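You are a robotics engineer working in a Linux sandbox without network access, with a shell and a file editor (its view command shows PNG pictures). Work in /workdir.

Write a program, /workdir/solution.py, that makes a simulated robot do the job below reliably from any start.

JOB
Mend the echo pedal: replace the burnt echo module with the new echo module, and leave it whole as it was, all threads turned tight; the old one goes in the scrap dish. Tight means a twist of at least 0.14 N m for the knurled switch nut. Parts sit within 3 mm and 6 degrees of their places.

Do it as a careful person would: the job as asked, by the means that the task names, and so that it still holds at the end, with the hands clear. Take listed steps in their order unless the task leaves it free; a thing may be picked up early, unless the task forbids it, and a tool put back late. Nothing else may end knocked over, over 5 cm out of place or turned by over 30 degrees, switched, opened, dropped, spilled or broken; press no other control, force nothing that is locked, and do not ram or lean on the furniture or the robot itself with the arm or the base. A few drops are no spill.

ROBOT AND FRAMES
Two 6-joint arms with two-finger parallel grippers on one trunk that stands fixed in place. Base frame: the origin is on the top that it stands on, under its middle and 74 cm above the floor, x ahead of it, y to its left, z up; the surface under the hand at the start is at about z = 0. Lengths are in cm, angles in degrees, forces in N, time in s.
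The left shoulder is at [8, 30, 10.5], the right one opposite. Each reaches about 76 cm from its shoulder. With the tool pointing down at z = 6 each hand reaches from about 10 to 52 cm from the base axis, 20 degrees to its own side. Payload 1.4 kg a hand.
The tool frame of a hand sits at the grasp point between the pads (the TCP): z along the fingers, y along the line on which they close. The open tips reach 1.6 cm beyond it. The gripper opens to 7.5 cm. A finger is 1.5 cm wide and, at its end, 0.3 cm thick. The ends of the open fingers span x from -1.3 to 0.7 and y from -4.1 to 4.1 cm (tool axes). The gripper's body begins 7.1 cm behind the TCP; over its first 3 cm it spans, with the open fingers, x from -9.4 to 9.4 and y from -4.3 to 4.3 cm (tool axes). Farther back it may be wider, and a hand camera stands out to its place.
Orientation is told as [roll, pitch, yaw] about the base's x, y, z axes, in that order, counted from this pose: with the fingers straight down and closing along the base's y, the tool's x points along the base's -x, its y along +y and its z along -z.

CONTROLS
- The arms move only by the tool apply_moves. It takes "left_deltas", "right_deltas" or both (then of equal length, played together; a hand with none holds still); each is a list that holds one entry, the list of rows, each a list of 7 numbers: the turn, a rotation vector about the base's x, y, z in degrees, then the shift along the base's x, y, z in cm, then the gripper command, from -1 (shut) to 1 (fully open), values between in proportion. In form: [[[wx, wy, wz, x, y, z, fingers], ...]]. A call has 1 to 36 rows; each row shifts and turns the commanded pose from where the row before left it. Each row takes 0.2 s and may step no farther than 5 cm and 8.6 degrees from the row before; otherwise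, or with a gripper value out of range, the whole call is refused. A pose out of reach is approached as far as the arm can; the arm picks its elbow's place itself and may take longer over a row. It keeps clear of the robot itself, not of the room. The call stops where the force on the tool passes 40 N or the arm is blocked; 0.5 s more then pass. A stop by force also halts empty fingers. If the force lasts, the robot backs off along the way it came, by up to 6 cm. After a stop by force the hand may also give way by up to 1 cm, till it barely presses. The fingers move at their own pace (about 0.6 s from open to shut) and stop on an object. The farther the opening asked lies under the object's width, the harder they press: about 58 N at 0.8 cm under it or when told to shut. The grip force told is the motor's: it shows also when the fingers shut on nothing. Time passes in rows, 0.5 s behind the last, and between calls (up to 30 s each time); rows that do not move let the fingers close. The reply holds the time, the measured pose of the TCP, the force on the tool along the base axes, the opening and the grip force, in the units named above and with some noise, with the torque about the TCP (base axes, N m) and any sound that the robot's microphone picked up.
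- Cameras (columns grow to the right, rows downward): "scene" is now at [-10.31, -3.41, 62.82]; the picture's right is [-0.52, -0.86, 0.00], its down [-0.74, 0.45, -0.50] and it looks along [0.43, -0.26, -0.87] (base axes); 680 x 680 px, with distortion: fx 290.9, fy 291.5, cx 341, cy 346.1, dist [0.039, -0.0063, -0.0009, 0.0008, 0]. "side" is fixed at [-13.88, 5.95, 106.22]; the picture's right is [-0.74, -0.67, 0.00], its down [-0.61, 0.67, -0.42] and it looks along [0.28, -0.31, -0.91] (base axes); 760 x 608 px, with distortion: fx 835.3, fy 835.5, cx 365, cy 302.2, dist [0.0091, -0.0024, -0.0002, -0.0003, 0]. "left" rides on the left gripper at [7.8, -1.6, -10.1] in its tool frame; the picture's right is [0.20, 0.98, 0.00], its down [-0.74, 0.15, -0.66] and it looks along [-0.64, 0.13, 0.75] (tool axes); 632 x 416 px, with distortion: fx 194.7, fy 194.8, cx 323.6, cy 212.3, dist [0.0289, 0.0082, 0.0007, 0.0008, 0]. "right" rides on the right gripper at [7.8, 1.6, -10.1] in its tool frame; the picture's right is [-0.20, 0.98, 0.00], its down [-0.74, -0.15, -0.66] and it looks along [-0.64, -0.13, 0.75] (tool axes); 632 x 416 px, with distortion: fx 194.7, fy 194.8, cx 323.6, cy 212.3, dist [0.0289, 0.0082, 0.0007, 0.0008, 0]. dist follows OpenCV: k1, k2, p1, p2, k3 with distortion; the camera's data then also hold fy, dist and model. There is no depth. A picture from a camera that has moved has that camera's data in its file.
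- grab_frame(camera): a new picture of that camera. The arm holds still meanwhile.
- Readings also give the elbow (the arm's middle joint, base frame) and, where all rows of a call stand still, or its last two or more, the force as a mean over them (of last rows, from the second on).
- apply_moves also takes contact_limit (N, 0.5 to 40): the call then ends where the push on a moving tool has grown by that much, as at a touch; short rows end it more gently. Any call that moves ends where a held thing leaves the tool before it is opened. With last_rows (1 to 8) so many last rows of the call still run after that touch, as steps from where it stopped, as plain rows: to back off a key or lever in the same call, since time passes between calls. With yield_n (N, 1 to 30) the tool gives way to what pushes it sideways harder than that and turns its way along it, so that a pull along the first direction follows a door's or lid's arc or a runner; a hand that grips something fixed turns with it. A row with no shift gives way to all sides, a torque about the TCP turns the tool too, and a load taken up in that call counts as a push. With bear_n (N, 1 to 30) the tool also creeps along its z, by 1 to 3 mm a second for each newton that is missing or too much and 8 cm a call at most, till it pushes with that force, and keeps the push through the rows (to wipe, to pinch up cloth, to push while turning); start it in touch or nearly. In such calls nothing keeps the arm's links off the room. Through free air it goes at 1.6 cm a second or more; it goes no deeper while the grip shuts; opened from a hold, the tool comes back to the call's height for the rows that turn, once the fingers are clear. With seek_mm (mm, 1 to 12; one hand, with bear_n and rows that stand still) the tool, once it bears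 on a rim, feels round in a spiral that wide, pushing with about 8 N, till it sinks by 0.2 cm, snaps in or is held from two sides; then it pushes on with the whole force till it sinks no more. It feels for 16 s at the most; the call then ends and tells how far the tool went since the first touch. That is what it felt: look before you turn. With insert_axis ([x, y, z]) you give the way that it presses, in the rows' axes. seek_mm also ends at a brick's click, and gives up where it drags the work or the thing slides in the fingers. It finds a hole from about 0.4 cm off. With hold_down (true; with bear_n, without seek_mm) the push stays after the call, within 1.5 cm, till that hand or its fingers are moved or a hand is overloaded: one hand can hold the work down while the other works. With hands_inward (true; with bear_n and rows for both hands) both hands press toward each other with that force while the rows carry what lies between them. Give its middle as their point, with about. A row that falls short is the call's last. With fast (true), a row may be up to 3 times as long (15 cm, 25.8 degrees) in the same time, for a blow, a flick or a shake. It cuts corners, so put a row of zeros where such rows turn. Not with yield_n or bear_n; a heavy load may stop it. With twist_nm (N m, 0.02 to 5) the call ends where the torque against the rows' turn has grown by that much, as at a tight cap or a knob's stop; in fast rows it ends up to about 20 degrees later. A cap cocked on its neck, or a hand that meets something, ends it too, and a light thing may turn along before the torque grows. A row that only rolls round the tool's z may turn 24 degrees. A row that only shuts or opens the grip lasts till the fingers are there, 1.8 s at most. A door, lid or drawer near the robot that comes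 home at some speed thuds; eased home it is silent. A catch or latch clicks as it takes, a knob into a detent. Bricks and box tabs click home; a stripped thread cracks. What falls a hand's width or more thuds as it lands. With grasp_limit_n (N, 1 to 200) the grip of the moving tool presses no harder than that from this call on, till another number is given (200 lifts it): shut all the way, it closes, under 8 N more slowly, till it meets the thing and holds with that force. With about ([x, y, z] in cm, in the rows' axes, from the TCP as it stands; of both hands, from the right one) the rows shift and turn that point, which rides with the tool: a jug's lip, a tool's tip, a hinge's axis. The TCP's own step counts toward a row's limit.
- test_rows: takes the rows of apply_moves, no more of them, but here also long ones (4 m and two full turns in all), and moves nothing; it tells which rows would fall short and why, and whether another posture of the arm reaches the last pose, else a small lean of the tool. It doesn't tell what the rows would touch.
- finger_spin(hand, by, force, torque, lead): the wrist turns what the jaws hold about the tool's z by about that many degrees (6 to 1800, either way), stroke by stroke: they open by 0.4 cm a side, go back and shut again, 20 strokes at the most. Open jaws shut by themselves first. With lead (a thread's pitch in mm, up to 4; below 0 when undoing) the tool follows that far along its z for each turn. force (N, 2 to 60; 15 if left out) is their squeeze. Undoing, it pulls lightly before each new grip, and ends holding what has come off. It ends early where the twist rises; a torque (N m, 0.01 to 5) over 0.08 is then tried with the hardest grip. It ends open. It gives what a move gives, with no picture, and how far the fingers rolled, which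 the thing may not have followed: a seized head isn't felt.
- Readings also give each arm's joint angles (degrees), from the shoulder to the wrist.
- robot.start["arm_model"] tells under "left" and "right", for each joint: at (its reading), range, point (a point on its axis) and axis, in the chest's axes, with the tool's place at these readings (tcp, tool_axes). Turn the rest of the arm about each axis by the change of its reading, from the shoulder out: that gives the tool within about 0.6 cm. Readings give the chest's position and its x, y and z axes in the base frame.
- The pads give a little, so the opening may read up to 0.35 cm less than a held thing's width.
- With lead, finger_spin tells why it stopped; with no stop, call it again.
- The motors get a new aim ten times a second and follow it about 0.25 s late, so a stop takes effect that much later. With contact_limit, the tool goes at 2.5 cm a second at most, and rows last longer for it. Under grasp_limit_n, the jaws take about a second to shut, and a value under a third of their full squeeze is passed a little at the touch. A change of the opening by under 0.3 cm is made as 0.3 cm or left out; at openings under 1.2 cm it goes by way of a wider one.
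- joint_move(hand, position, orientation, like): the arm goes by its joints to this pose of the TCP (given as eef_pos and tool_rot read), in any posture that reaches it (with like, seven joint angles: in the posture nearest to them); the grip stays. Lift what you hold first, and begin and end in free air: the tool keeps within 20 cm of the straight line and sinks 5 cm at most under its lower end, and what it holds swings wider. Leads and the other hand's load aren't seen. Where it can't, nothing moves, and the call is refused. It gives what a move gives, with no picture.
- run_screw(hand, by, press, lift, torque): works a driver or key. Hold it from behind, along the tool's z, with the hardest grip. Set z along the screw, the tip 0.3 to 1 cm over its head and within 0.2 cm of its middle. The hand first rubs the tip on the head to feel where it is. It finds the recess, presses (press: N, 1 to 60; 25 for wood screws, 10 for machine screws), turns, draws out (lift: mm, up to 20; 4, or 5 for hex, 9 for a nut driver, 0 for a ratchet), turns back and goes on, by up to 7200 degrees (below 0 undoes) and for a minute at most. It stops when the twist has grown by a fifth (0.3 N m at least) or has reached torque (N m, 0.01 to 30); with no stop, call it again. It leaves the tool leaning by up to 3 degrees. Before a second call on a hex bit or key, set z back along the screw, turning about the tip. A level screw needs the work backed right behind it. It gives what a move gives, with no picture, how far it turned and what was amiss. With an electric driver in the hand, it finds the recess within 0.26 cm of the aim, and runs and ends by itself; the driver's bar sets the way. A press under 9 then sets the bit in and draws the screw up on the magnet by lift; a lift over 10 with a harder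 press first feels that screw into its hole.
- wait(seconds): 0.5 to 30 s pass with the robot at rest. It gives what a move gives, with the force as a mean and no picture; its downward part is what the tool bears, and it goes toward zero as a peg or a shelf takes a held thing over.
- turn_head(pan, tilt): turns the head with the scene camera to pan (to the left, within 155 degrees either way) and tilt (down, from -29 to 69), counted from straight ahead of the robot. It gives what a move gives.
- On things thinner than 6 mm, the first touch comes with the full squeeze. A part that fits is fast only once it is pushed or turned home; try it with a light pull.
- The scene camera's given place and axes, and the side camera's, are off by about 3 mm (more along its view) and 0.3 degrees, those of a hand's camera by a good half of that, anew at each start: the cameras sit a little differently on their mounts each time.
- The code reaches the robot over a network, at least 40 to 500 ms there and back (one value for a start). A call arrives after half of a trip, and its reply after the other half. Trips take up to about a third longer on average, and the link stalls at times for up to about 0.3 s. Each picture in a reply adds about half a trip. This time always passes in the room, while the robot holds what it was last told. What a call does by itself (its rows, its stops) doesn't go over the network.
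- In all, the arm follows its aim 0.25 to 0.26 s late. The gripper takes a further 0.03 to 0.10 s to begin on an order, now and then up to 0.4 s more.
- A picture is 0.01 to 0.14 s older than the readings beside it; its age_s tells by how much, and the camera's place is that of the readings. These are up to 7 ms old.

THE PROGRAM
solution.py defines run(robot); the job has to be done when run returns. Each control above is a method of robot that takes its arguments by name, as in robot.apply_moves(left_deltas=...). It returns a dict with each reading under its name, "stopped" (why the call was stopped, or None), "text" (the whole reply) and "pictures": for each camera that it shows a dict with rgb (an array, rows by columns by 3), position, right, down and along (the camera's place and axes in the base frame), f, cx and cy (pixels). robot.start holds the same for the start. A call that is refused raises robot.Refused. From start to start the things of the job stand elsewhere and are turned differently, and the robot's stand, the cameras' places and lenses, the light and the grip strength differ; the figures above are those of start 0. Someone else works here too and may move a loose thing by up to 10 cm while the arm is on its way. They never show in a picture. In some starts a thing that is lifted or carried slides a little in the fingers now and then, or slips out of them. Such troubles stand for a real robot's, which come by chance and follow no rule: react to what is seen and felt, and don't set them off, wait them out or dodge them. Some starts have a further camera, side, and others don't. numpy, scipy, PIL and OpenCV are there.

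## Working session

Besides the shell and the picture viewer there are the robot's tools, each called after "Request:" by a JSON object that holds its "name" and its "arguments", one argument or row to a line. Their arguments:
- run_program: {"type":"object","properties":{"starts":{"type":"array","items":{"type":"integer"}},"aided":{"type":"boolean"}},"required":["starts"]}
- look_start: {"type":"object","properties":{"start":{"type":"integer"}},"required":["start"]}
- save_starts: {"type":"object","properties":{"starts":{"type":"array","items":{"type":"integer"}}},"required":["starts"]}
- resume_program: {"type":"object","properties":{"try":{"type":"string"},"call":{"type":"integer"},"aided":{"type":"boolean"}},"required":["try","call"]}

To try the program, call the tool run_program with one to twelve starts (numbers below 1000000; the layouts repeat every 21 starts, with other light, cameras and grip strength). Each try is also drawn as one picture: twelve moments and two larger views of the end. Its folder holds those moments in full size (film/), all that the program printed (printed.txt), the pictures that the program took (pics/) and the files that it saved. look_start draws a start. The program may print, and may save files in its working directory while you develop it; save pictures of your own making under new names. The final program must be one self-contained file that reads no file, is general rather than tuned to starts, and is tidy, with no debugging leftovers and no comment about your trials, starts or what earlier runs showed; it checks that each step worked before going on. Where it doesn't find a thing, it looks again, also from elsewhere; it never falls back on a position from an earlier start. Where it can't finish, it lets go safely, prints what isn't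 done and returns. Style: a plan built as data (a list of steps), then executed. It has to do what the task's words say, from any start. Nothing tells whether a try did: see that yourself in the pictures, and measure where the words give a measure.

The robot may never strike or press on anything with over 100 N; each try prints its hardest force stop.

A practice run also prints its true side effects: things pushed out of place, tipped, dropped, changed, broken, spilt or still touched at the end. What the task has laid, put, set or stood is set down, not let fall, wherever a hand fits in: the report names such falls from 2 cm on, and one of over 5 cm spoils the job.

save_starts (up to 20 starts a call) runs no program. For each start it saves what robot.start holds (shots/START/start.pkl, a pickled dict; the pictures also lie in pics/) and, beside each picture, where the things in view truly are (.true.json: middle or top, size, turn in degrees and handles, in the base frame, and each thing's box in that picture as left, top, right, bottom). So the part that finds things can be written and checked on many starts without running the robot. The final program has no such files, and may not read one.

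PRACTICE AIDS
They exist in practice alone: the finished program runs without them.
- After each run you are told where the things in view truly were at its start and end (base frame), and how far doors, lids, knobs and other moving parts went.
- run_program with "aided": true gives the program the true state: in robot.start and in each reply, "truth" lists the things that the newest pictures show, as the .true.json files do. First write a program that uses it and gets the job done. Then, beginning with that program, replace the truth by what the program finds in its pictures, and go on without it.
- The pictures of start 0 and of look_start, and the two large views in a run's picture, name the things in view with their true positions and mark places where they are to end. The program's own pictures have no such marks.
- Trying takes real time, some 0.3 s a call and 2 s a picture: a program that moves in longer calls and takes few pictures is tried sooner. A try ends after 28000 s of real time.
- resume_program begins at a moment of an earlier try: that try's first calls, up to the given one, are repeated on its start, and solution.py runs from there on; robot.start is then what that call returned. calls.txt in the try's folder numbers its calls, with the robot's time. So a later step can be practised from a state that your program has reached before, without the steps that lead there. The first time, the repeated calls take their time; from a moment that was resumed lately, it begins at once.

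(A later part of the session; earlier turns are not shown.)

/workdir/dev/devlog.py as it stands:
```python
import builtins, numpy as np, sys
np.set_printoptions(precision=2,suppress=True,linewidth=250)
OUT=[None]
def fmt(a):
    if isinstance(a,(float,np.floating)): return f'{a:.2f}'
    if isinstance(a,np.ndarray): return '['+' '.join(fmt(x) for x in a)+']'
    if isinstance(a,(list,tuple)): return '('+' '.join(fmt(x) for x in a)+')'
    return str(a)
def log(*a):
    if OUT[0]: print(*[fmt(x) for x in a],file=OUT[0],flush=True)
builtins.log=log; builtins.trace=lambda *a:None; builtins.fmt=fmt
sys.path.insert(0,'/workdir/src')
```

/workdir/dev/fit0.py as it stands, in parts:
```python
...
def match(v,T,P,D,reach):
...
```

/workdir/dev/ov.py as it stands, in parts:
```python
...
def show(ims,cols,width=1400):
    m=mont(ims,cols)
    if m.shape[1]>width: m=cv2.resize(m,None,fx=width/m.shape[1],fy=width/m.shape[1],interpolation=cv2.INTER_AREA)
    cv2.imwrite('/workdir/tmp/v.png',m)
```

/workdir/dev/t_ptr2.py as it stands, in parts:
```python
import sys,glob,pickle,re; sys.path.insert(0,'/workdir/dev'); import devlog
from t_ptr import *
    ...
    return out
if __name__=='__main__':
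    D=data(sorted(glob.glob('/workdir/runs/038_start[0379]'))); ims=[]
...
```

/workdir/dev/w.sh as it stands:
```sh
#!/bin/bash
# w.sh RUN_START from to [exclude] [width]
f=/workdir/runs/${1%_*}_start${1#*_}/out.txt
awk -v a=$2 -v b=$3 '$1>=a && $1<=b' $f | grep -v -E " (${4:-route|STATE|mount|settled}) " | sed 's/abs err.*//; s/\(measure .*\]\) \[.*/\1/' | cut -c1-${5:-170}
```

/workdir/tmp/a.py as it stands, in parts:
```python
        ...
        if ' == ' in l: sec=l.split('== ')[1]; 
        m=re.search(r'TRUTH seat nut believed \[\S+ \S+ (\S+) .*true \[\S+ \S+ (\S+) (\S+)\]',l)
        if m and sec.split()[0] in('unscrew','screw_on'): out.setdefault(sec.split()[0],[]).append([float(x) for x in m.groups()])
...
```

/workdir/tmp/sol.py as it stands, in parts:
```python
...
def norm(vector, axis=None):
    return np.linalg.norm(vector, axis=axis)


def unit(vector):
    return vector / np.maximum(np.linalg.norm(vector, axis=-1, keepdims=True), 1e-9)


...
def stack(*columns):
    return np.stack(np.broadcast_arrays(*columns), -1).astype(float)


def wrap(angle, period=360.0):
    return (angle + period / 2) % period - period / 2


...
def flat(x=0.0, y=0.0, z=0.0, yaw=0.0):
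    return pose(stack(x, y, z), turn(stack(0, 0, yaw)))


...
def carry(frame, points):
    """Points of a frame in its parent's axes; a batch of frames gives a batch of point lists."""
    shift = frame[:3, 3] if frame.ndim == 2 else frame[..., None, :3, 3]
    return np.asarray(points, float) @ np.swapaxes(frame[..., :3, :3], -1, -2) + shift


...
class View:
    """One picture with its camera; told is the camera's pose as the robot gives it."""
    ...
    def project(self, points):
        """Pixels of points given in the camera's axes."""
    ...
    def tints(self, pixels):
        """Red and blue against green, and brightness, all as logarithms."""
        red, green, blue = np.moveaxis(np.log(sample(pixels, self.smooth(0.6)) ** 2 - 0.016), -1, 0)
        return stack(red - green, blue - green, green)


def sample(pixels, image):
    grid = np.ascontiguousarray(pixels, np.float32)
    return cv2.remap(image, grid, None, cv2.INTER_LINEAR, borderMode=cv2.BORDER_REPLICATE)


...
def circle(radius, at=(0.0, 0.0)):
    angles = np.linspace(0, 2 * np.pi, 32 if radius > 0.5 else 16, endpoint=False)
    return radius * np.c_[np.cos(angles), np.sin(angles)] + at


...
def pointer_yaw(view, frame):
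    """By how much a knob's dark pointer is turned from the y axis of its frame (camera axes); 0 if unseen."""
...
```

```bash
cd /workdir; dev/w.sh 042_14 153 380 "route|STATE|mount|settled|touch|gauge|shut|!!" 190 | grep -v "TRUTH" | cut -c1-175 | head -90
```

```text
153 measure left knob 1 0.67 55 0.02 [0.04 -0.08 -0.00 0.00 -0.01 0.07]
153 measure left knob 1 0.67 55 0.01 [0.05 -0.08 -0.01 0.00 -0.00 0.24]
153 pointer 0.42 -4.00 2.23
153 == unscrew nut park nut
153 best right [-61.04 102.39 -7.10 0.85 -0.81 -25.11 95.23] 6.01
155 measure left pedal 0.93 269 0.51 [0.09 -0.06 -0.03 -0.14 -0.13 -0.02]
158 measure left pedal 0.91 260 0.29 [-0.03 0.03 -0.06 -0.04 -0.03 0.05]
164 holding left [-0.85 -0.65 20.66] [-0.11 0.49 -0.77 1.39 -0.31 -0.19]
166 measure right pedal 0.91 227 0.53 [0.14 0.34 0.02 0.26 -0.19 0.05]
168 measure right pedal 0.90 220 0.32 [-0.03 0.04 0.01 0.08 0.01 -0.07]
171 stroke 0.04 None [-0.09 0.12 -0.10 -0.74 1.33 -0.57] [0.70 -3.50 2.80] [0.42 -0.10 -0.01] 2.02
173 measure right pedal 0.87 227 1.54 [-0.13 -0.05 -0.07 0.36 0.05 0.25]
175 measure right pedal 0.91 207 0.33 [0.08 0.11 0.05 0.14 -0.07 -0.31]
178 stroke 0.09 None [0.15 0.14 0.04 -0.94 1.70 -0.96] [-5.40 -3.20 -0.50] [0.29 -0.25 -0.03] 2.07
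181 measure right pedal 0.82 221 1.71 [0.02 0.17 -0.02 -0.05 -0.05 1.74]
183 measure right pedal 0.89 216 0.68 [0.03 0.19 0.04 0.20 -0.03 -0.28]
188 stroke 0.21 None [-0.05 0.01 -0.06 -0.73 1.79 -0.46] [-0.70 -1.70 0.70] [0.11 0.08 -0.12] 2.02
190 measure right pedal 0.80 227 0.38 [0.07 0.07 -0.02 0.02 -0.03 0.75]
192 measure right pedal 0.89 221 0.55 [0.01 0.16 0.05 0.22 -0.09 -0.23]
197 stroke 0.26 None [0.13 0.15 0.03 -1.27 1.43 -0.78] [-1.30 -1.70 -2.50] [0.21 -0.14 -0.05] 1.95
200 measure right pedal 0.81 224 1.53 [-0.06 0.06 -0.01 -0.21 -0.11 1.55]
202 measure right pedal 0.89 228 1.28 [0.17 0.20 0.03 0.23 -0.19 -0.07]
207 stroke 0.30 None [0.17 0.08 0.02 -0.88 1.11 -0.43] [-2.70 1.30 0.30] [0.02 -0.05 -0.13] 2.04
209 measure right pedal 0.78 222 1.16 [0.05 0.12 -0.04 0.05 0.01 1.39]
211 measure right pedal 0.88 230 0.53 [0.05 0.17 0.05 0.21 -0.10 0.01]
214 stroke 0.31 None [0.05 0.07 0.12 -0.87 1.61 -0.74] [0.20 1.30 -0.60] [-0.09 -0.11 -0.13] 2.07
216 measure right pedal 0.80 223 0.84 [0.01 0.05 -0.07 -0.00 0.02 0.96]
218 measure right pedal 0.89 230 0.28 [0.06 0.12 0.05 0.14 -0.11 -0.21]
222 stroke 0.33 None [0.08 0.15 0.08 -1.18 1.68 -0.61] [-0.90 -1.50 -4.40] [0.06 -0.09 -0.13] 1.99
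225 measure right pedal 0.83 219 1.35 [0.07 0.11 -0.04 0.05 -0.00 1.58]
227 measure right pedal 0.89 236 1.39 [0.04 0.20 0.04 0.07 -0.15 0.04]
232 stroke 0.31 None [0.30 0.13 0.05 -1.41 1.36 -0.45] [-4.00 -1.10 -1.90] [0.10 -0.16 -0.05] 1.95
235 measure right pedal 0.85 211 3.18 [0.13 0.25 -0.04 0.11 -0.05 2.31]
237 measure right pedal 0.89 236 1.01 [0.02 0.17 0.04 0.03 -0.03 0.03]
240 stroke 0.36 None [0.12 0.11 0.08 -1.05 1.12 -0.42] [-5.20 -2.60 -0.10] [0.26 -0.12 -0.07] 2.04
242 measure right pedal 0.84 207 0.89 [0.02 0.05 -0.06 -0.02 0.03 1.18]
244 measure right pedal 0.89 239 1.18 [-0.00 0.19 0.03 0.10 -0.08 0.04]
249 stroke 0.37 None [0.03 0.10 -0.04 -1.07 1.31 -0.45] [-0.70 -0.70 0.20] [0.17 -0.04 -0.12] 2.07
251 measure right pedal 0.86 207 0.81 [0.06 0.07 -0.03 0.02 -0.03 1.23]
253 measure right pedal 0.90 241 1.19 [0.04 0.18 0.04 0.04 0.01 0.15]
257 stroke 0.45 None [-0.10 0.04 -0.01 -1.14 1.67 -0.43] [-5.70 -0.80 1.10] [0.18 -0.05 -0.06] 2.01
260 measure right pedal 0.84 205 0.62 [0.04 0.03 -0.03 0.04 -0.05 1.07]
262 measure right pedal 0.89 243 1.66 [0.00 0.19 0.02 0.01 0.07 0.10]
267 stroke 0.48 None [0.11 0.05 0.11 -1.19 1.42 -0.60] [4.90 -1.90 0.10] [0.22 -0.02 -0.11] 1.93
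269 measure right pedal 0.84 201 0.58 [-0.01 0.04 -0.03 -0.03 -0.09 1.02]
271 measure right pedal 0.90 245 0.78 [0.05 0.16 0.04 0.10 -0.03 0.06]
276 stroke 0.50 None [0.03 0.04 -0.04 -0.72 1.82 -0.64] [-2.70 -1.00 -0.10] [0.10 -0.08 -0.07] 2.06
279 measure right pedal 0.87 201 1.43 [0.06 0.06 -0.03 -0.01 -0.13 1.64]
281 measure right pedal 0.88 246 2.73 [0.05 0.24 0.04 0.03 0.11 0.13]
286 stroke 0.55 None [0.11 0.14 0.14 -0.78 1.37 -0.18] [-1.30 -0.50 0.00] [-0.07 -0.12 -0.09] 2.07
288 measure right pedal 0.84 199 1.34 [0.05 0.11 -0.02 0.05 -0.06 1.67]
290 measure right pedal 0.87 250 1.53 [0.03 0.18 0.03 0.03 0.10 0.15]
295 stroke 0.58 None [0.13 0.15 0.01 -1.03 1.48 -0.49] [5.60 0.30 -0.40] [0.02 0.04 -0.12] 1.99
297 measure right pedal 0.82 194 1.79 [0.03 0.15 -0.02 -0.03 -0.10 1.79]
299 measure right pedal 0.88 260 0.98 [0.04 0.17 0.05 0.10 0.04 0.13]
304 stroke 0.60 None [0.07 0.06 0.05 -1.28 1.24 -0.68] [1.70 -2.50 -0.10] [0.20 -0.08 -0.08] 1.95
306 measure right pedal 0.82 194 0.52 [0.03 0.02 -0.03 -0.04 -0.03 1.01]
308 measure right pedal 0.86 259 0.91 [0.00 0.17 0.05 0.13 -0.01 0.12]
312 stroke 0.60 None [-0.02 -0.03 -0.01 -0.96 1.73 -0.36] [-1.40 -2.10 0.20] [0.17 -0.09 -0.10] 2.04
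315 measure right pedal 0.85 194 0.73 [0.09 -0.02 -0.04 -0.01 -0.10 1.06]
317 measure right pedal 0.87 261 2.02 [0.04 0.24 0.03 0.11 0.04 0.02]
321 stroke 0.63 None [0.17 0.15 0.07 -1.07 1.66 -0.31] [-5.30 -3.60 -1.00] [0.23 -0.18 -0.01] 2.07
324 measure right pedal 0.88 190 1.95 [0.02 0.16 0.00 0.22 -0.08 2.03]
326 measure right pedal 0.87 260 2.19 [0.09 0.24 0.04 0.07 0.11 0.06]
330 stroke 0.68 None [0.02 0.14 0.13 -1.27 1.82 -0.90] [3.60 1.40 0.10] [0.04 0.04 -0.10] 1.99
334 measure right pedal 0.91 181 2.06 [0.03 0.15 -0.04 0.19 -0.09 1.98]
336 measure right pedal 0.86 259 2.52 [0.07 0.29 0.02 0.07 0.12 0.05]
341 stroke 0.65 None [-0.03 -0.03 0.03 -1.31 2.10 -0.56] [-6.10 -2.80 -0.60] [0.12 -0.23 -0.05] 1.95
344 measure right pedal 0.91 188 0.34 [-0.02 -0.07 0.00 0.14 -0.03 0.55]
346 measure right pedal 0.85 260 1.88 [0.06 0.25 0.04 0.06 0.02 -0.01]
350 stroke 0.72 None [0.02 0.08 -0.02 -1.09 1.69 -0.44] [-2.60 0.20 -0.10] [0.01 -0.07 -0.11] 2.06
353 measure right pedal 0.93 188 1.52 [0.01 0.08 0.00 0.29 0.05 1.51]
355 measure right pedal 0.86 261 2.87 [0.08 0.24 -0.01 -0.09 0.08 -0.01]
360 stroke 0.71 None [0.07 0.03 0.14 -1.05 1.72 -0.20] [5.00 1.10 1.30] [-0.08 0.03 -0.08] 2.07
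361 lift test 1.89
362 pedal lift 1.89 0.94 [6.33 0.07 0.03]
368 place nut [31.79 -36.62] -80.12 1.78 1173
371 measure right nut 0.98 35 0.75 [0.14 0.12 0.15 0.25 -0.30 -0.02]
376 set down nut [0.07 -0.13 -0.25 -0.18 -0.31 -0.30]
380 measure right nut 0.73 45 0.08 [0.05 -0.09 0.04 0.06 -0.04 0.02]
380 measure right nut 0.75 45 0.07 [0.05 -0.09 0.05 0.10 -0.05 0.16]
380 == lift_off cover park cover
380 best right [0.00 4.14 -3.23 -0.05] 4.10
```

```bash
cd /workdir; dev/w.sh 042_17 158 285 "route|STATE|mount|settled|touch|gauge|shut" 230 | grep -v "TRUTH" | cut -c1-200 | awk '$1<180 || $1>235' ; sed -n 260,268p runs/042_start17/calls.txt | cut -c1-200
```

```text
158 measure left knob 1 0.83 40 0.07 [0.12 -0.05 0.03 0.06 -0.05 0.29]
158 pointer 0.76 4.00 -4.31
158 == unscrew nut park nut
158 best right [3.12 92.50 -7.10 -0.16 1.20 -25.92 111.99] 7.29
160 measure left pedal 0.91 263 0.66 [-0.27 0.12 -0.03 -0.10 0.10 0.44]
165 measure left pedal 0.91 247 0.48 [-0.04 -0.04 0.01 -0.24 -0.10 0.03]
171 holding left [-0.80 -2.26 21.12] [0.08 0.21 -0.34 0.78 -0.23 -0.14]
173 measure right pedal 0.90 265 0.67 [0.12 -0.13 0.05 -0.23 0.21 0.14]
175 measure right pedal 0.87 262 0.87 [-0.02 -0.04 0.02 -0.01 0.33 0.10]
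179 stroke 0.05 None [0.09 0.16 0.14 -1.04 -0.66 -0.55] [2.40 0.10 3.80] [0.03 0.05 -0.06] 2.06
237 measure right pedal 0.82 154 21.34 [0.03 -0.86 0.10 -0.34 0.33 -5.79]
239 measure right pedal 0.89 251 4.76 [0.18 -0.16 -0.09 0.11 -0.03 -0.43]
244 stroke 0.22 None [0.03 0.10 0.05 -1.69 0.26 -0.37] [1.40 -2.60 -0.50] [0.14 0.07 -0.08] 1.95
246 measure right pedal 0.86 156 0.32 [-0.15 -0.09 0.09 -0.12 0.21 -0.02]
248 measure right pedal 0.87 249 0.17 [0.04 0.06 -0.05 0.04 -0.06 -0.18]
253 stroke 0.28 None [0.05 0.06 0.15 -1.88 0.25 -0.59] [0.30 2.80 0.60] [0.21 0.02 -0.10] 1.95
255 measure right pedal 0.85 161 0.42 [-0.19 -0.09 0.07 -0.20 0.24 0.06]
257 measure right pedal 0.87 249 0.53 [0.15 -0.01 -0.08 0.09 -0.11 0.23]
261 stroke 0.36 None [-0.14 0.27 0.11 -1.89 -0.59 -0.45] [-0.20 -5.00 0.10] [0.38 0.16 -0.08] 1.95
265    !! apply_moves (stopped in row 1 (left hand): the force on the tool passed its limit at 40 N (the readings are from after the stop); the commanded pose is now the measured one)
265 TROUBLE unscrew the right hand was stopped in row 1 (left hand): the force on the tool passed its limit at 40 N (the readings are from after the stop); the commanded pose is now the measured one
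269 best right [136.12 108.52 -7.10 0.76 2.20 -29.46 180.00] 9.45
272 measure left pedal 0.95 217 37.15 [0.25 -1.02 -0.06 -0.72 -0.23 -5.44]
277 measure left pedal 0.94 160 7.05 [0.30 -0.24 0.01 -0.23 -0.09 -0.72]
282 holding left [0.68 0.39 22.39] [-0.03 0.06 -0.29 0.69 0.05 0.10]
284 measure right pedal 0.88 215 18.79 [0.50 -0.73 0.13 -0.58 -0.08 -5.18]
260 469.3 s apply_moves
261 472.7 s apply_moves
262 473.7 s apply_moves
263 474.7 s apply_moves
264 475.7 s apply_moves
265 476.8 s apply_moves
266 478.8 s apply_moves
267 479.8 s apply_moves
268 480.8 s apply_moves
```

```bash
cd /workdir; for s in 13 14 16 17 18 19 20 50; do echo "## $s"; awk '/== plug_in knob 1/{f=1} f' runs/042_start$s/out.txt | grep -E "==|askew|TROUBLE|TRUTH seat|heard" | sed 's/abs err.*//; s/TRUTH seat//; s/!! apply_moves//' | awk '/believed/{ $0=$1" "$2$3" bel z "$7" true z "$(NF-3)" yaw "$(NF-2)} {printf "%s; ", $0}' | sed 's/== plug_in/\n  /g' | cut -c1-700; echo; done
```

```text
## 13
800 
   knob 1 0.45; 840 knob1 bel z 0.06 true z 0.10 yaw -7.00]; 840 askew 0.00; 853     (heard: snap); 857 knob1 bel z 0.12 true z 0.00 yaw -8.00]; 857 
   knob 2 0.45; 895 knob2 bel z 0.12 true z 0.10 yaw -7.00]; 895 askew -4.81; 895 TROUBLE plug_in the knob 2 does not stand right on its seat; 947 knob2 bel z 0.15 true z 0.10 yaw 5.00]; 947 askew 3.81; 947 TROUBLE plug_in the knob 2 does not stand right on its seat; 1004 knob2 bel z 0.13 true z 0.10 yaw -3.00]; 1004 askew -3.26; 1015     (heard: snap); 1019 knob2 bel z 0.17 true z 0.00 yaw -3.00]; 1019 
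   knob 3 0.45; 1050 knob3 bel z 0.08 true z 0.10 yaw -2.00]; 1050 askew 1.86; 1061     (heard: snap); 1064 knob3 bel z 0.00 true z 0.00 yaw -2.00]; 1064 == withdraw; 

## 14
758 
   knob 1 0.45; 797 knob1 bel z 0.00 true z 0.10 yaw -1.00]; 797 askew 0.06; 807     (heard: snap); 811 knob1 bel z 0.00 true z 0.00 yaw -1.00]; 811 
   knob 2 0.45; 845 knob2 bel z 0.12 true z 0.10 yaw 1.00]; 845 askew 0.54; 854     (heard: snap); 858 knob2 bel z 0.00 true z 0.00 yaw 1.00]; 858 
   knob 3 0.45; 895 knob3 bel z 0.11 true z 0.10 yaw 4.00]; 895 askew 6.14; 895 TROUBLE plug_in the knob 3 does not stand right on its seat; 898 TROUBLE plug_in the left hand did not get to its goal; 914 TROUBLE plug_in the left hand did not get to its goal; 930 TROUBLE plug_in the left hand did not get to its goal; 985 knob3 bel z 0.28 true z 0.10 yaw -2.00]; 985 askew -2.60; 995     (heard: snap); 999 knob3 bel z 0.04 true z 0.00 yaw -2.00]; 999 == withdraw; 

## 16
804 
   knob 1 0.45; 839 knob1 bel z 0.08 true z 0.10 yaw 0.00]; 839 askew 1.24; 848     (heard: snap); 851 knob1 bel z 0.00 true z 0.00 yaw 0.00]; 851 
   knob 2 0.45; 889 knob2 bel z 0.08 true z 0.10 yaw 0.00]; 889 askew -0.76; 901     (heard: snap); 904 knob2 bel z 0.00 true z 0.00 yaw 0.00]; 904 
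   knob 3 0.45; 939 knob3 bel z 0.10 true z 0.10 yaw 0.00]; 939 askew -2.09; 948     (heard: snap); 951 knob3 bel z 0.00 true z 0.00 yaw 0.00]; 951 == withdraw; 

## 17
809 
   knob 1 0.45; 847 knob1 bel z 0.04 true z 0.10 yaw -3.00]; 847 askew -2.13; 860     (heard: snap); 863 knob1 bel z 0.24 true z 0.00 yaw -3.00]; 863 
   knob 2 0.45; 898 knob2 bel z 0.13 true z 0.10 yaw -4.00]; 898 askew 0.00; 909     (heard: snap); 912 knob2 bel z 0.15 true z 0.00 yaw -3.00]; 912 
   knob 3 0.45; 946 knob3 bel z 0.24 true z 0.10 yaw -4.00]; 946 askew -2.80; 957     (heard: snap); 960 knob3 bel z 0.16 true z 0.00 yaw -3.00]; 960 == withdraw; 

## 18
925 
   knob 1 0.45; 963 knob1 bel z 0.23 true z 0.10 yaw -3.00]; 963 askew -0.45; 975     (heard: snap); 979 knob1 bel z 0.02 true z 0.00 yaw -2.00]; 979 
   knob 2 0.45; 1016 knob2 bel z 0.11 true z 0.10 yaw 0.00]; 1016 askew -1.13; 1027     (heard: snap); 1031 knob2 bel z 0.03 true z 0.00 yaw 0.00]; 1031 
   knob 3 0.45; 1067 knob3 bel z 0.17 true z 0.10 yaw 0.00]; 1067 askew 0.00; 1076     (heard: snap); 1080 knob3 bel z 0.14 true z 0.00 yaw 0.00]; 1080 == withdraw; 

## 19
767 
   knob 1 0.45; 770 TROUBLE plug_in the knob 1 is not where it was; 814 knob1 bel z 0.03 true z 0.10 yaw 9.00]; 814 askew 9.04; 814 TROUBLE plug_in the knob 1 does not stand right on its seat; 870 knob1 bel z 0.01 true z 0.10 yaw -5.00]; 870 askew -2.58; 882     (heard: snap); 886 knob1 bel z 0.00 true z 0.00 yaw -5.00]; 886 
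   knob 2 0.45; 926 knob2 bel z 0.14 true z 0.10 yaw 3.00]; 926 askew 3.90; 926 TROUBLE plug_in the knob 2 does not stand right on its seat; 983 knob2 bel z 0.00 true z 0.10 yaw 1.00]; 983 askew 1.91; 993     (heard: snap); 997 knob2 bel z 0.00 true z 0.00 yaw 2.00]; 997 
   knob 3 0.45; 1035 knob3 bel z 0.15 true z 0.10 yaw 1.00]; 1035 askew 1.08; 1048     (heard: snap); 1052 knob3 bel z 0.05 true z 0.00 yaw 2.00]; 1052 == withdraw; 

## 20
846 
   knob 1 0.45; 884 knob1 bel z 0.23 true z 0.10 yaw 0.00]; 884 askew 1.17; 895     (heard: snap); 899 knob1 bel z 0.05 true z 0.00 yaw 1.00]; 899 
   knob 2 0.45; 939 knob2 bel z 0.14 true z 0.10 yaw -1.00]; 939 askew 0.26; 951     (heard: snap); 955 knob2 bel z 0.07 true z 0.00 yaw -1.00]; 955 
   knob 3 0.45; 991 knob3 bel z 0.08 true z 0.10 yaw -3.00]; 991 askew -1.40; 1002     (heard: snap); 1005 knob3 bel z 0.09 true z 0.00 yaw -2.00]; 1005 == withdraw; 

## 50
761 
   knob 1 0.45; 799 knob1 bel z 0.20 true z 0.10 yaw 3.00]; 799 askew 5.03; 799 TROUBLE plug_in the knob 1 does not stand right on its seat; 854 knob1 bel z 0.18 true z 0.10 yaw -3.00]; 854 askew -3.93; 854 TROUBLE plug_in the knob 1 does not stand right on its seat; 912 knob1 bel z 0.20 true z 0.10 yaw -1.00]; 912 askew -1.59; 924     (heard: snap); 928 knob1 bel z 0.11 true z 0.00 yaw 0.00]; 928 
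   knob 2 0.45; 964 knob2 bel z 0.03 true z 0.10 yaw 0.00]; 964 askew -0.67; 975     (heard: snap); 979 knob2 bel z 0.07 true z 0.00 yaw 0.00]; 979 
   knob 3 0.45; 1013 knob3 bel z 0.11 true z 0.10 yaw -1.00]; 1013 askew -1.44; 1024     (heard: snap); 1028 knob3 bel z 0.09 true z 0.00 yaw -1.00]; 1028 == withdraw; 
```

```bash
cd /workdir; dev/w.sh 042_13 800 900 "route|STATE|mount|settled|touch|gauge|shut|!!" 150 | sed 's/TRUTH observe//' | cut -c1-135
```

```text
800 == plug_in knob 1 0.45
800 best right [171.82 -5.16 0.00] 0.30
803 measure right knob 1 0.67 55 0.18 [-0.07 -0.25 -0.09 -0.05 -0.13 0.39]
803 measure right knob 1 0.66 55 0.12 [-0.07 -0.25 -0.09 -0.05 -0.14 0.35]
803 pointer 0.26 -2.00 -1.45
807 measure right knob 1 0.73 55 1.17 [0.04 -0.10 0.12 0.08 0.22 0.01]
807 measure right knob 1 0.72 55 0.41 [0.07 -0.12 0.17 0.08 0.24 -0.41]
807 pointer 0.31 10.00 -8.37
812 measure right knob 1 0.71 55 0.26 [-0.07 -0.01 -0.05 0.02 -0.00 1.06]
812 measure right knob 1 0.69 55 0.16 [0.03 -0.08 0.08 -0.01 0.13 -0.58]
812 pointer 0.34 8.00 -7.99
819 measure right knob 1 0.91 21 0.56 [0.05 0.00 -0.05 -0.08 -0.20 -0.08]
819 pointer 0.19 18.00 -12.02
821 measure right knob 1 0.96 21 0.24 [-0.04 0.02 -0.06 -0.11 -0.14 -0.12]
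821 pointer 0.18 14.00 -10.62
821 measure right pedal 0.85 132 3.68 [-0.00 -0.36 0.17 -0.06 -0.05 0.10]
821     knob 1 believed [0.02 0.51 1.97 0.15 -0.61 -0.89] true [-0.04 0.40 2.10 -1.00] tilt 1 
824 measure right knob 1 0.90 22 0.14 [-0.01 0.01 -0.03 -0.11 -0.13 -0.06]
824 pointer 0.23 16.00 -11.13
824 measure right pedal 0.87 129 0.49 [0.04 0.01 0.04 0.05 -0.15 -0.06]
824     knob 1 believed [0.10 0.04 1.54 0.05 -0.01 -0.06] true [0.07 -0.08 1.70 0.00] tilt 1 
827 measure right knob 1 0.92 22 0.08 [-0.01 0.01 -0.03 -0.08 -0.09 -0.05]
827 pointer 0.34 16.00 -9.06
827 measure right pedal 0.85 126 0.84 [0.01 0.04 0.00 0.00 -0.06 -0.11]
827     knob 1 believed [0.08 0.04 1.19 -0.15 -0.02 7.20] true [0.07 -0.08 1.40 0.00] tilt 1 
836 measure right knob 1 0.99 21 0.11 [-0.01 0.02 -0.02 -0.09 -0.05 -0.03]
836 pointer 0.25 10.00 -18.45
836 measure right pedal 0.89 131 0.71 [0.08 0.01 -0.04 0.01 -0.28 -0.13]
836     knob 1 believed [-0.02 0.06 -0.05 0.08 0.06 -8.43] true [-0.03 -0.11 0.10 -7.00] tilt 1 
836 borne [-0.02 0.06 -0.05 0.08 0.06 -8.43] [1.30 2.20 5.10]
840 measure right pedal 0.77 200 0.53 [0.05 -0.02 0.07 -0.07 -0.09 -0.08]
840    TRUTH seat knob 1 believed [0.00 0.00 0.06 0.00 0.00 0.00] true [-0.05 -0.01 0.10 -7.00] tilt 0 
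840 pointer 0.22 -10.00 4.47
840 askew 0.00
840 best right [0.09 1.03 76.31] 0.11
842 measure right pedal 0.82 307 0.72 [0.08 -0.08 0.05 -0.06 0.06 -0.02]
847 measure right pedal 0.87 294 0.49 [0.04 -0.05 -0.03 -0.08 -0.05 0.05]
853 holding right [1.12 1.13 24.91] [-0.17 -0.32 -0.18 -1.28 0.18 0.20]
857 measure right pedal 0.88 297 0.15 [0.08 -0.03 0.01 -0.08 -0.11 0.14]
857    TRUTH seat knob 1 believed [0.00 0.00 0.12 0.00 0.00 0.00] true [-0.03 -0.11 0.00 -8.00] tilt 0 
857 == plug_in knob 2 0.45
857 best right [180.00 -4.48 0.00] 0.28
859 measure right knob 2 0.69 55 0.24 [-0.01 -0.16 -0.10 -0.14 -0.16 0.86]
859 measure right knob 2 0.72 55 0.27 [-0.02 -0.15 -0.11 -0.16 -0.20 0.62]
859 pointer 0.31 4.00 -2.70
862 measure right knob 2 0.58 55 2.00 [-0.06 -0.11 0.00 -0.04 -0.06 0.58]
862 measure right knob 2 0.62 55 0.04 [-0.08 -0.16 0.01 -0.02 0.02 0.67]
862 pointer 0.33 8.00 -7.07
867 measure right knob 2 0.78 55 0.66 [0.04 -0.09 0.04 -0.01 -0.01 -0.50]
867 pointer 0.35 6.00 -4.44
874 measure right knob 2 0.62 21 0.03 [0.01 0.01 0.01 -0.04 0.01 0.02]
874 measure right knob 2 0.48 47 6.26 [0.51 0.36 -0.30 -0.02 0.07 -0.73]
874 pointer 0.29 10.00 -6.92
876 measure right knob 2 0.79 22 0.20 [-0.03 0.01 -0.05 -0.09 -0.18 -0.13]
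876 pointer 0.14 10.00 -9.88
876 measure right pedal 0.85 161 1.12 [0.08 -0.02 0.14 0.05 0.12 -0.10]
876     knob 2 believed [-0.20 -0.00 2.28 -0.71 0.00 0.11] true [-0.27 -0.04 2.30 -7.00] tilt 1 
879 measure right knob 2 0.69 22 0.06 [-0.02 0.01 -0.02 -0.09 -0.02 -0.07]
879 measure right knob 2 0.47 43 7.09 [0.54 0.32 -0.27 -0.03 0.01 0.13]
879 pointer 0.14 8.00 -10.42
879 measure right pedal 0.87 171 0.07 [0.00 0.00 0.02 0.02 0.01 0.03]
879     knob 2 believed [0.04 -0.02 1.51 -0.15 -0.14 0.00] true [0.05 -0.07 1.60 -7.00] tilt 1 
882 measure right knob 2 0.82 22 0.04 [-0.02 0.00 -0.02 -0.07 0.04 -0.06]
882 pointer 0.20 6.00 -9.13
882 measure right pedal 0.85 169 0.49 [0.00 0.04 0.01 0.02 -0.01 -0.03]
882     knob 2 believed [-0.07 0.07 1.29 0.07 0.08 -0.15] true [-0.07 0.01 1.40 -7.00] tilt 1 
891 measure right knob 2 0.83 22 0.09 [-0.03 -0.01 -0.03 -0.06 0.04 -0.09]
891 pointer 0.15 12.00 -7.89
891 measure right pedal 0.84 167 0.38 [0.03 -0.01 -0.05 -0.00 -0.09 -0.04]
891     knob 2 believed [-0.06 0.03 -0.03 0.00 0.17 0.07] true [0.05 -0.07 0.10 -7.00] tilt 1 
891 borne [-0.06 0.03 -0.03 0.00 0.17 0.07] [1.40 4.80 6.50]
895 measure right pedal 0.86 245 0.82 [0.01 0.03 0.06 0.05 -0.05 0.00]
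895    TRUTH seat knob 2 believed [0.00 0.00 0.12 0.00 0.00 0.00] true [0.05 -0.07 0.10 -7.00] tilt 0 
895 pointer 0.30 -6.00 1.19
895 askew -4.81
895 TROUBLE plug_in the knob 2 does not stand right on its seat
896 best left [111.61 -12.92 1.33 1.05 -16.03 29.54 75.40] 6.03
898 measure right pedal 0.78 334 1.76 [0.09 0.18 0.11 0.24 0.28 -0.08]
```

```bash
cd /workdir; cat dev/t_ptr2.py | head -60; cat > dev/kn.py <<'E'
import sys,pickle,glob; sys.path[:0]=['/workdir/dev','/workdir/src']
import devlog
from d_things import *
def load(f):
    t=pickle.load(open(f,'rb'))
    v=View(dict(rgb=t['rgb'],position=[0,0,0],right=[1,0,0],down=[0,1,0],along=[0,0,1],f=t['focal'][0],fy=t['focal'][1],cx=t['centre'][0],cy=t['centre'][1],dist=t['dist']))
    return v,t
def tiles(fs):
    out=[]
    for f in fs:
        v,t=load(f); c=v.project(carry(t['frame'],(0,0,1.2))).round().astype(int)
        im=np.pad(t['rgb'],((40,40),(40,40),(0,0)))[c[1]+12:c[1]+68,c[0]+12:c[0]+68]
        a=cv2.resize(im,(224,224),interpolation=cv2.INTER_CUBIC)
        g=np.linspace(-1.2,1.2,224); P=stack(*np.meshgrid(g,-g),1.59)
        b=sample(v.project(carry(t['frame'],P.reshape(-1,3))).reshape(224,224,2),t['rgb']).copy()
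        cv2.line(b,(112,0),(112,20),(255,0,0),1); cv2.circle(b,(112,112),int(0.84/1.2*112),(0,255,0),1)
        cv2.putText(a,f[-22:-4].replace('/tr/',' '),(2,12),0,0.4,(255,255,0))
        out.append(np.vstack([a,b]))
    while len(out)%6: out.append(out[0]*0)
    cv2.imwrite('/workdir/tmp/v.png',np.vstack([np.hstack(out[k:k+6]) for k in range(0,len(out),6)])[...,::-1])
if __name__=='__main__':
    fs=[]
    for a in sys.argv[1:]:
        r,ns=a.split(':'); fs+=[glob.glob(f'/workdir/runs/{r.replace("_","_start")}/tr/{int(n):04d}_knob*.pkl')[0] for n in ns.split(',')]
    tiles(fs)
E
python dev/kn.py 042_13:803,812,819,827,836,840,867,876,882,895 042_17:898 042_18:1067
```

```text
import sys,glob,pickle,re; sys.path.insert(0,'/workdir/dev'); import devlog
from t_ptr import *
def data(runs):
    out=[]
    for run in runs:
        last={}
        for l in open(run+'/out.txt'):
            w=l.split()
            if len(w)>4 and w[1]=='pointer': last[int(w[0])]=float(w[3])+float(w[4])
            m=re.match(r'(\d+)\s+TRUTH (observe|seat) knob (\d) believed \[(.*?)\] true \[(.*?)\] tilt (\d+)',l)
            if m and (int(m[1]) in last or m[2]=='seat'):
                n=int(m[1]); b=float(m[4].split()[-1]); t=float(m[5].split()[-1])
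                d=pickle.load(open(glob.glob(f'{run}/tr/{n:04d}_knob*')[0],'rb'))
                out.append((f'{run[-1]}:{n}{m[2][0]}{m[6]}',d,t-(b-last[n]) if m[2]=='observe' else t))
    return out
if __name__=='__main__':
    D=data(sorted(glob.glob('/workdir/runs/038_start[0379]'))); ims=[]
    for n,d,want in D:
        v=view_of(d); e=wrap(pointer_yaw(v,d['frame'])-want); eye=inv(d['frame'])[:3,3]
        print(n,f'{e:.0f}@{np.degrees(np.arctan2(eye[0],eye[1])):.0f}',end='  ')
        if abs(e)>3.5:
            px=d['px']; c=px.mean(0); sc=8; M=np.array([[sc,0,170-sc*c[0]],[0,sc,170-sc*c[1]]])
            im=cv2.warpAffine(d['rgb'][...,::-1],M,(340,340),flags=cv2.INTER_CUBIC)
            for u in np.vstack([px,v.project(carry(d['frame']@flat(yaw=want),stack(0,np.linspace(0,0.8,5),1.59)))])@M[:,:2].T+M[:,2]: cv2.circle(im,tuple((u*16).astype(int)),16,(0,0,255),-1,cv2.LINE_AA,4)
            cv2.putText(im,f'{n} {e:.0f}',(4,16),0,0.55,(0,255,255),2); ims.append(im)
    show(ims[::max(1,len(ims)//12)][:12],4)
```

View /workdir/tmp/v.png

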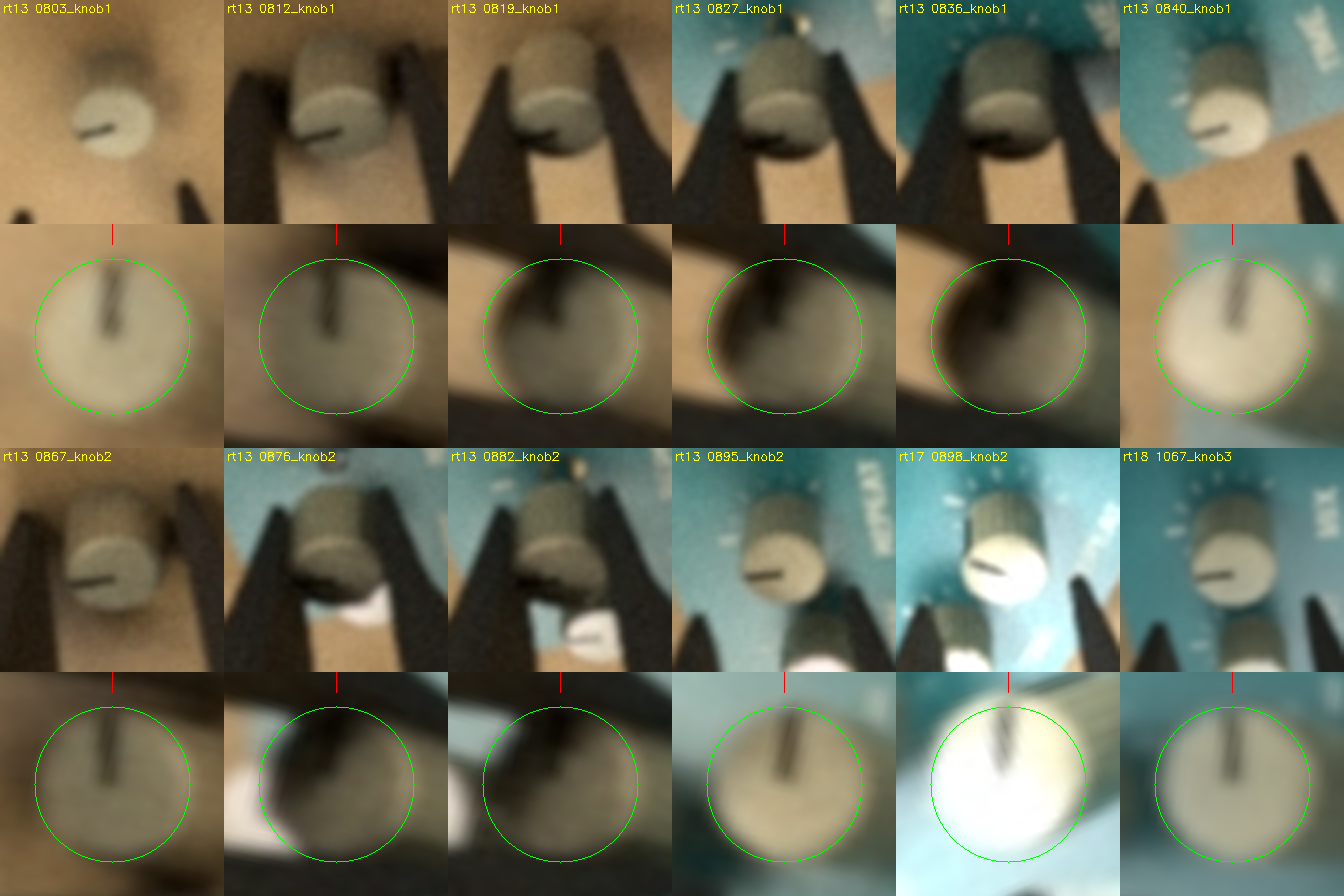

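```bash
cd /workdir; cat > dev/t_ptr3.py <<'E'
import sys,glob,pickle,re,os; sys.path.insert(0,'/workdir/dev')
from kn import *
def data():
    out=[]
    for run in sorted(glob.glob('/workdir/runs/03[89]_*')+glob.glob('/workdir/runs/04[1-9]_*')):
        if not os.path.exists(run+'/out.txt'): continue
        last={}
        for l in open(run+'/out.txt'):
            w=l.split()
            if len(w)>4 and w[1]=='pointer': last[int(w[0])]=(float(w[3])+float(w[4]))*(float(w[2])>0.25)
            m=re.match(r'(\d+)\s+TRUTH (observe|seat) knob (\d) believed \[(.*?)\] true \[(.*?)\] tilt (\d+)',l)
            if m and (int(m[1]) in last or m[2]=='seat') and int(m[6])<4:
                n=int(m[1]); b=float(m[4].split()[-1]); t=float(m[5].split()[-1]); f=glob.glob(f'{run}/tr/{n:04d}_knob*')
                if not f or abs(t)>30: continue
                d=pickle.load(open(f[0],'rb')); v,_=load(f[0])
                c=v.project(carry(d['frame'],(0,0,1.2))).round().astype(int)
                if c.min()<30: continue
                d={k:d[k] for k in ('rgb','frame','focal','centre','dist')}
                d['rgb']=d['rgb'][c[1]-30:c[1]+30,c[0]-30:c[0]+30].copy(); d['centre']=d['centre']-c+30
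                out.append((f[0],m[2],n in last,d,t-(b-last[n]) if m[2]=='observe' else t))
    return out
def view_of(t): return View(dict(rgb=t['rgb'],position=[0,0,0],right=[1,0,0],down=[0,1,0],along=[0,0,1],f=t['focal'][0],fy=t['focal'][1],cx=t['centre'][0],cy=t['centre'][1],dist=t['dist']))
def report(name,E):
    E=np.array(E); print(name,len(E),'rms %.2f med %.2f mean %.2f p90 %.1f p98 %.1f max %.1f'%(np.sqrt(np.mean(np.clip(E,-10,10)**2)),np.median(np.abs(E)),np.clip(E,-10,10).mean(),*np.percentile(np.abs(E),[90,98,100])))
if __name__=='__main__':
    D=data(); pickle.dump(D,open('/workdir/tmp/ptr.pkl','wb'))
    for kind in (('seat',True),('seat',False),('observe',True)):
        report(kind,[wrap(pointer_yaw(view_of(d),d['frame'])-want) for f,k,first,d,want in D if (k,first)==kind])
E
python dev/t_ptr3.py
```

```text
numpy/_core/fromnumeric.py:3860: RuntimeWarning: Mean of empty slice.
  return _methods._mean(a, axis=axis, dtype=dtype,
numpy/_core/_methods.py:144: RuntimeWarning: invalid value encountered in scalar divide
  ret = ret.dtype.type(ret / rcount)
/workdir/dev/t_ptr3.py:24: RuntimeWarning: Mean of empty slice.
  E=np.array(E); print(name,len(E),'rms %.2f med %.2f mean %.2f p90 %.1f p98 %.1f max %.1f'%(np.sqrt(np.mean(np.clip(E,-10,10)**2)),np.median(np.abs(E)),np.clip(E,-10,10).mean(),*np.percentile(np.abs(E),[90,98,100])))
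Traceback (most recent call last):
  File "/workdir/dev/t_ptr3.py", line 28, in <module>
    report(kind,[wrap(pointer_yaw(view_of(d),d['frame'])-want) for f,k,first,d,want in D if (k,first)==kind])
    ~~~~~~^^^^^^^^^^^^^^^^^^^^^^^^^^^^^^^^^^^^^^^^^^^^^^^^^^^^^^^^^^^^^^^^^^^^^^^^^^^^^^^^^^^^^^^^^^^^^^^^^^^
  File "/workdir/dev/t_ptr3.py", line 24, in report
    E=np.array(E); print(name,len(E),'rms %.2f med %.2f mean %.2f p90 %.1f p98 %.1f max %.1f'%(np.sqrt(np.mean(np.clip(E,-10,10)**2)),np.median(np.abs(E)),np.clip(E,-10,10).mean(),*np.percentile(np.abs(E),[90,98,100])))
                                                                                                                                                                                     ~~~~~~~~~~~~~^^^^^^^^^^^^^^^^^^^^^^^
IndexError: index -1 is out of bounds for axis 0 with size 0
```

```bash
cd /workdir; sed -i "s/for kind in (('seat',True),('seat',False),('observe',True)):/for kind in (('seat',False),('observe',True)):/" dev/t_ptr3.py; cat > tmp/p1.py <<'E'
import sys; sys.path.insert(0,'/workdir/dev')
from t_ptr3 import *
D=pickle.load(open('/workdir/tmp/ptr.pkl','rb'))
def new(view, frame, Z=1.59, R=0.72, sig=1.1, prior=0.0, quad=True, start=0.0, log_=True):
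    def light(yaws, asides, radii):
        points = stack(*np.meshgrid(asides, radii, indexing="ij"), 1.59).reshape(-1, 3)
        pixels = view.project(carry(frame @ flat(yaw=yaws), points))
        return view.tints(pixels)[..., 2].reshape(len(yaws), len(asides), len(radii))
    yaws = np.arange(-180.0, 180.0, 2)
    bands = light(yaws, [-0.18, 0, 0.18], np.linspace(0.24, 0.62, 9))
    dark = np.median(bands[:, [0, 2]].min(1) - bands[:, 1], 1)
    yaw = yaws[np.argmax(dark)]
    x,y=(a.ravel() for a in np.meshgrid(np.linspace(-0.36,0.36,19),np.linspace(0.08,R,14)))
    keep=np.hypot(x,y)<R+0.02; x,y=x[keep],y[keep]
    for _ in range(2):
        f=frame@flat(yaw=yaw)
        px=view.project(carry(f,stack(x,y,Z)))
        I=sample(px[None],view.image)[0]**2; I=I.mean(-1)
        if log_: I=np.log(I-0.02)
        o=view.project(carry(f,[(0,0.4,Z),(0,0.5,Z),(0.1,0.4,Z)])); t=unit(o[1]-o[0]); sc=abs((o[2]-o[0])@[t[1],-t[0]])/0.1
        s=np.hypot(sig/sc,0.035)
        th,of=(a.ravel() for a in np.meshgrid(np.arange(-16,16.1,0.25),np.linspace(-0.15,0.15,61)))
        bars=np.exp(-0.5*((x-of[:,None]+np.tan(np.radians(th))[:,None]*(y-0.4))/s)**2)
        B=stack(1,x,y,x*x,x*y,y*y)[:,:6 if quad else 3]; Q=np.linalg.qr(B)[0]
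        bars-=bars@Q@Q.T; I=I-Q@(Q.T@I)
        corr=-(bars@I)/norm(bars,1)/norm(I)
        icpt=of+np.tan(np.radians(th))*0.4
        k=np.argmax(corr-prior*icpt**2); yaw+=th[k]
    return yaw,corr[k],dark.max(),icpt[k]
if __name__=='__main__':
  for kind in ('seat','observe'):
    S=[(view_of(d),d['frame'],want) for f,k,first,d,want in D if k==kind][::1 if kind=='seat' else 2]
    report(kind+' old',[wrap(pointer_yaw(v,f)-w) for v,f,w in S])
    for kw in ({},dict(prior=1),dict(prior=3),dict(prior=1,R=0.66),dict(prior=1,R=0.78),dict(prior=1,sig=0.8),dict(prior=1,quad=False),dict(prior=1,log_=False)):
        report(kind+str(kw),[wrap(new(v,f,**kw)[0]-w) for v,f,w in S])
E
time python tmp/p1.py
```

```text
seat old 137 rms 1.81 med 0.79 mean 0.11 p90 2.1 p98 4.9 max 12.4
seat{} 137 rms 1.54 med 0.75 mean 0.03 p90 1.6 p98 2.8 max 12.0
seat{'prior': 1} 137 rms 1.53 med 0.75 mean 0.03 p90 1.6 p98 2.8 max 11.5
seat{'prior': 3} 137 rms 1.53 med 0.75 mean 0.02 p90 1.8 p98 2.3 max 11.0
seat{'prior': 1, 'R': 0.66} 137 rms 1.58 med 0.75 mean 0.02 p90 1.8 p98 2.7 max 10.8
seat{'prior': 1, 'R': 0.78} 137 rms 1.57 med 0.75 mean 0.03 p90 1.8 p98 2.5 max 14.5
seat{'prior': 1, 'sig': 0.8} 137 rms 1.42 med 0.75 mean 0.04 p90 1.8 p98 2.3 max 9.0
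seat{'prior': 1, 'quad': False} 137 rms 1.66 med 0.75 mean 0.06 p90 2.0 p98 3.3 max 27.2
seat{'prior': 1, 'log_': False} 137 rms 1.36 med 0.75 mean 0.04 p90 1.5 p98 2.8 max 9.0
observe old 160 rms 2.25 med 1.05 mean 0.19 p90 3.4 p98 6.9 max 9.8
observe{} 160 rms 3.72 med 1.27 mean -0.27 p90 8.3 p98 159.8 max 177.6
observe{'prior': 1} 160 rms 3.72 med 1.25 mean -0.10 p90 9.6 p98 158.0 max 177.6
observe{'prior': 3} 160 rms 3.59 med 1.30 mean 0.28 p90 7.3 p98 154.5 max 177.6
observe{'prior': 1, 'R': 0.66} 160 rms 3.66 med 1.09 mean -0.07 p90 9.6 p98 158.7 max 177.6
observe{'prior': 1, 'R': 0.78} 160 rms 3.89 med 1.52 mean 0.10 p90 8.6 p98 157.0 max 177.6
observe{'prior': 1, 'sig': 0.8} 160 rms 3.60 med 1.21 mean -0.07 p90 7.7 p98 157.9 max 177.6
observe{'prior': 1, 'quad': False} 160 rms 3.91 med 1.95 mean -0.24 p90 7.5 p98 166.2 max 177.6
observe{'prior': 1, 'log_': False} 160 rms 3.86 med 1.12 mean 0.24 p90 11.5 p98 161.5 max 177.6
real	1m7.920s
user	2m5.357s
sys	0m8.966s
```

```bash
cd /workdir; export OMP_NUM_THREADS=1 OPENBLAS_NUM_THREADS=1; cat > tmp/p2.py <<'E'
from p1 import *
bad=[]
for kind in ('seat','observe'):
    R=[]
    for f,k,first,d,want in D:
        if k!=kind: continue
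        y,c,dk,ic=new(view_of(d),d['frame'],prior=2,sig=0.9,log_=False); e=wrap(y-want); R.append((e,c,dk,ic))
        if abs(e)>2.4 and (kind=='seat' or c>0.8): bad.append(f); print(kind,f[14:],'%.1f corr %.2f dark %.2f ic %.2f'%R[-1])
    R=np.array(R)
    for lo,hi in ((0,.6),(.6,.7),(.7,.8),(.8,.85),(.85,.9),(.9,1)):
        m=(R[:,1]>=lo)&(R[:,1]<hi)
        if m.any(): report(f'{kind} corr {lo}-{hi} dark {np.percentile(R[m,2],[0,50]).round(2)}',R[m,0])
tiles(bad[:12])
E
python tmp/p2.py
```

```text
seat 038_start3/tr/0839_knob3.pkl 7.0 corr 0.77 dark 0.73 ic -0.01
seat 041_start17/tr/1087_knob1.pkl -6.5 corr 0.77 dark 0.31 ic 0.00
seat 042_start50/tr/0799_knob1.pkl 2.5 corr 0.97 dark 0.56 ic 0.03
seat corr 0.7-0.8 dark [0.31 0.52] 2 rms 6.75 med 6.75 mean 0.25 p90 7.0 p98 7.0 max 7.0
seat corr 0.85-0.9 dark [0.24 0.46] 2 rms 1.67 med 1.62 mean -0.38 p90 1.9 p98 2.0 max 2.0
seat corr 0.9-1 dark [0.23 0.57] 133 rms 0.89 med 0.75 mean 0.05 p90 1.5 p98 2.0 max 2.5
observe 038_start7/tr/0863_knob3.pkl -2.5 corr 0.97 dark 0.66 ic 0.05
observe 038_start9/tr/0676_knob1.pkl 3.8 corr 0.92 dark 0.38 ic -0.08
observe 038_start9/tr/0761_knob2.pkl 161.6 corr 0.81 dark 0.03 ic -0.21
observe 038_start9/tr/0767_knob2.pkl 8.0 corr 0.88 dark 0.50 ic -0.01
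observe 039_start22/tr/0854_knob2.pkl 3.1 corr 0.97 dark 0.54 ic -0.02
observe 039_start22/tr/0907_knob3.pkl 2.9 corr 0.96 dark 0.55 ic -0.05
observe 039_start23/tr/0715_knob2.pkl -2.7 corr 0.87 dark 0.76 ic -0.02
observe 039_start23/tr/0718_knob2.pkl -2.5 corr 0.86 dark 0.71 ic -0.01
observe 041_start20/tr/0710_knob1.pkl 3.2 corr 0.94 dark 0.55 ic -0.02
observe 041_start20/tr/0713_knob1.pkl 4.3 corr 0.94 dark 0.55 ic -0.02
observe 041_start20/tr/0715_knob1.pkl 2.9 corr 0.94 dark 0.54 ic -0.04
observe 041_start20/tr/0723_knob1.pkl 2.8 corr 0.95 dark 0.56 ic -0.03
observe 041_start20/tr/0766_knob2.pkl 3.3 corr 0.97 dark 0.56 ic -0.03
observe 041_start20/tr/0774_knob2.pkl 3.4 corr 0.95 dark 0.59 ic -0.02
observe 041_start20/tr/0811_knob3.pkl 3.5 corr 0.95 dark 0.52 ic -0.03
observe 041_start20/tr/0814_knob3.pkl 2.5 corr 0.95 dark 0.53 ic -0.03
observe 041_start20/tr/0825_knob3.pkl 2.6 corr 0.95 dark 0.54 ic -0.02
observe 042_start13/tr/0876_knob2.pkl -11.6 corr 0.80 dark 0.14 ic -0.17
observe 042_start13/tr/0943_knob2.pkl -2.8 corr 0.88 dark 0.44 ic -0.05
observe 042_start17/tr/0884_knob2.pkl 2.6 corr 0.84 dark 0.16 ic -0.07
observe 042_start17/tr/0887_knob2.pkl 3.6 corr 0.81 dark 0.15 ic -0.07
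observe 042_start17/tr/0894_knob2.pkl 4.2 corr 0.84 dark 0.13 ic -0.05
observe 042_start17/tr/0931_knob3.pkl 3.4 corr 0.90 dark 0.05 ic -0.08
observe 042_start17/tr/0942_knob3.pkl 5.9 corr 0.91 dark 0.16 ic -0.04
observe 042_start19/tr/0799_knob1.pkl -3.5 corr 0.81 dark 0.72 ic 0.02
observe 042_start19/tr/0802_knob1.pkl -2.9 corr 0.88 dark 0.65 ic 0.03
observe 042_start20/tr/0987_knob3.pkl 3.4 corr 0.93 dark 0.67 ic -0.03
observe 042_start50/tr/0779_knob1.pkl -174.1 corr 0.88 dark 0.11 ic -0.26
observe corr 0-0.6 dark [-0.02  0.01] 23 rms 9.28 med 66.30 mean 0.97 p90 154.6 p98 168.7 max 171.8
observe corr 0.6-0.7 dark [-0.01  0.21] 17 rms 6.85 med 4.01 mean 2.20 p90 163.6 p98 175.2 max 177.6
observe corr 0.7-0.8 dark [0.01 0.47] 23 rms 6.16 med 5.45 mean -2.54 p90 128.8 p98 174.3 max 176.2
observe corr 0.8-0.85 dark [0.03 0.71] 26 rms 3.23 med 0.98 mean 0.41 p90 3.9 p98 86.6 max 161.6
observe corr 0.85-0.9 dark [0.05 0.75] 40 rms 2.57 med 1.37 mean -0.40 p90 2.8 p98 44.6 max 174.1
observe corr 0.9-1 dark [0.09 0.69] 191 rms 1.40 med 0.91 mean 0.33 p90 2.1 p98 3.4 max 5.9
```

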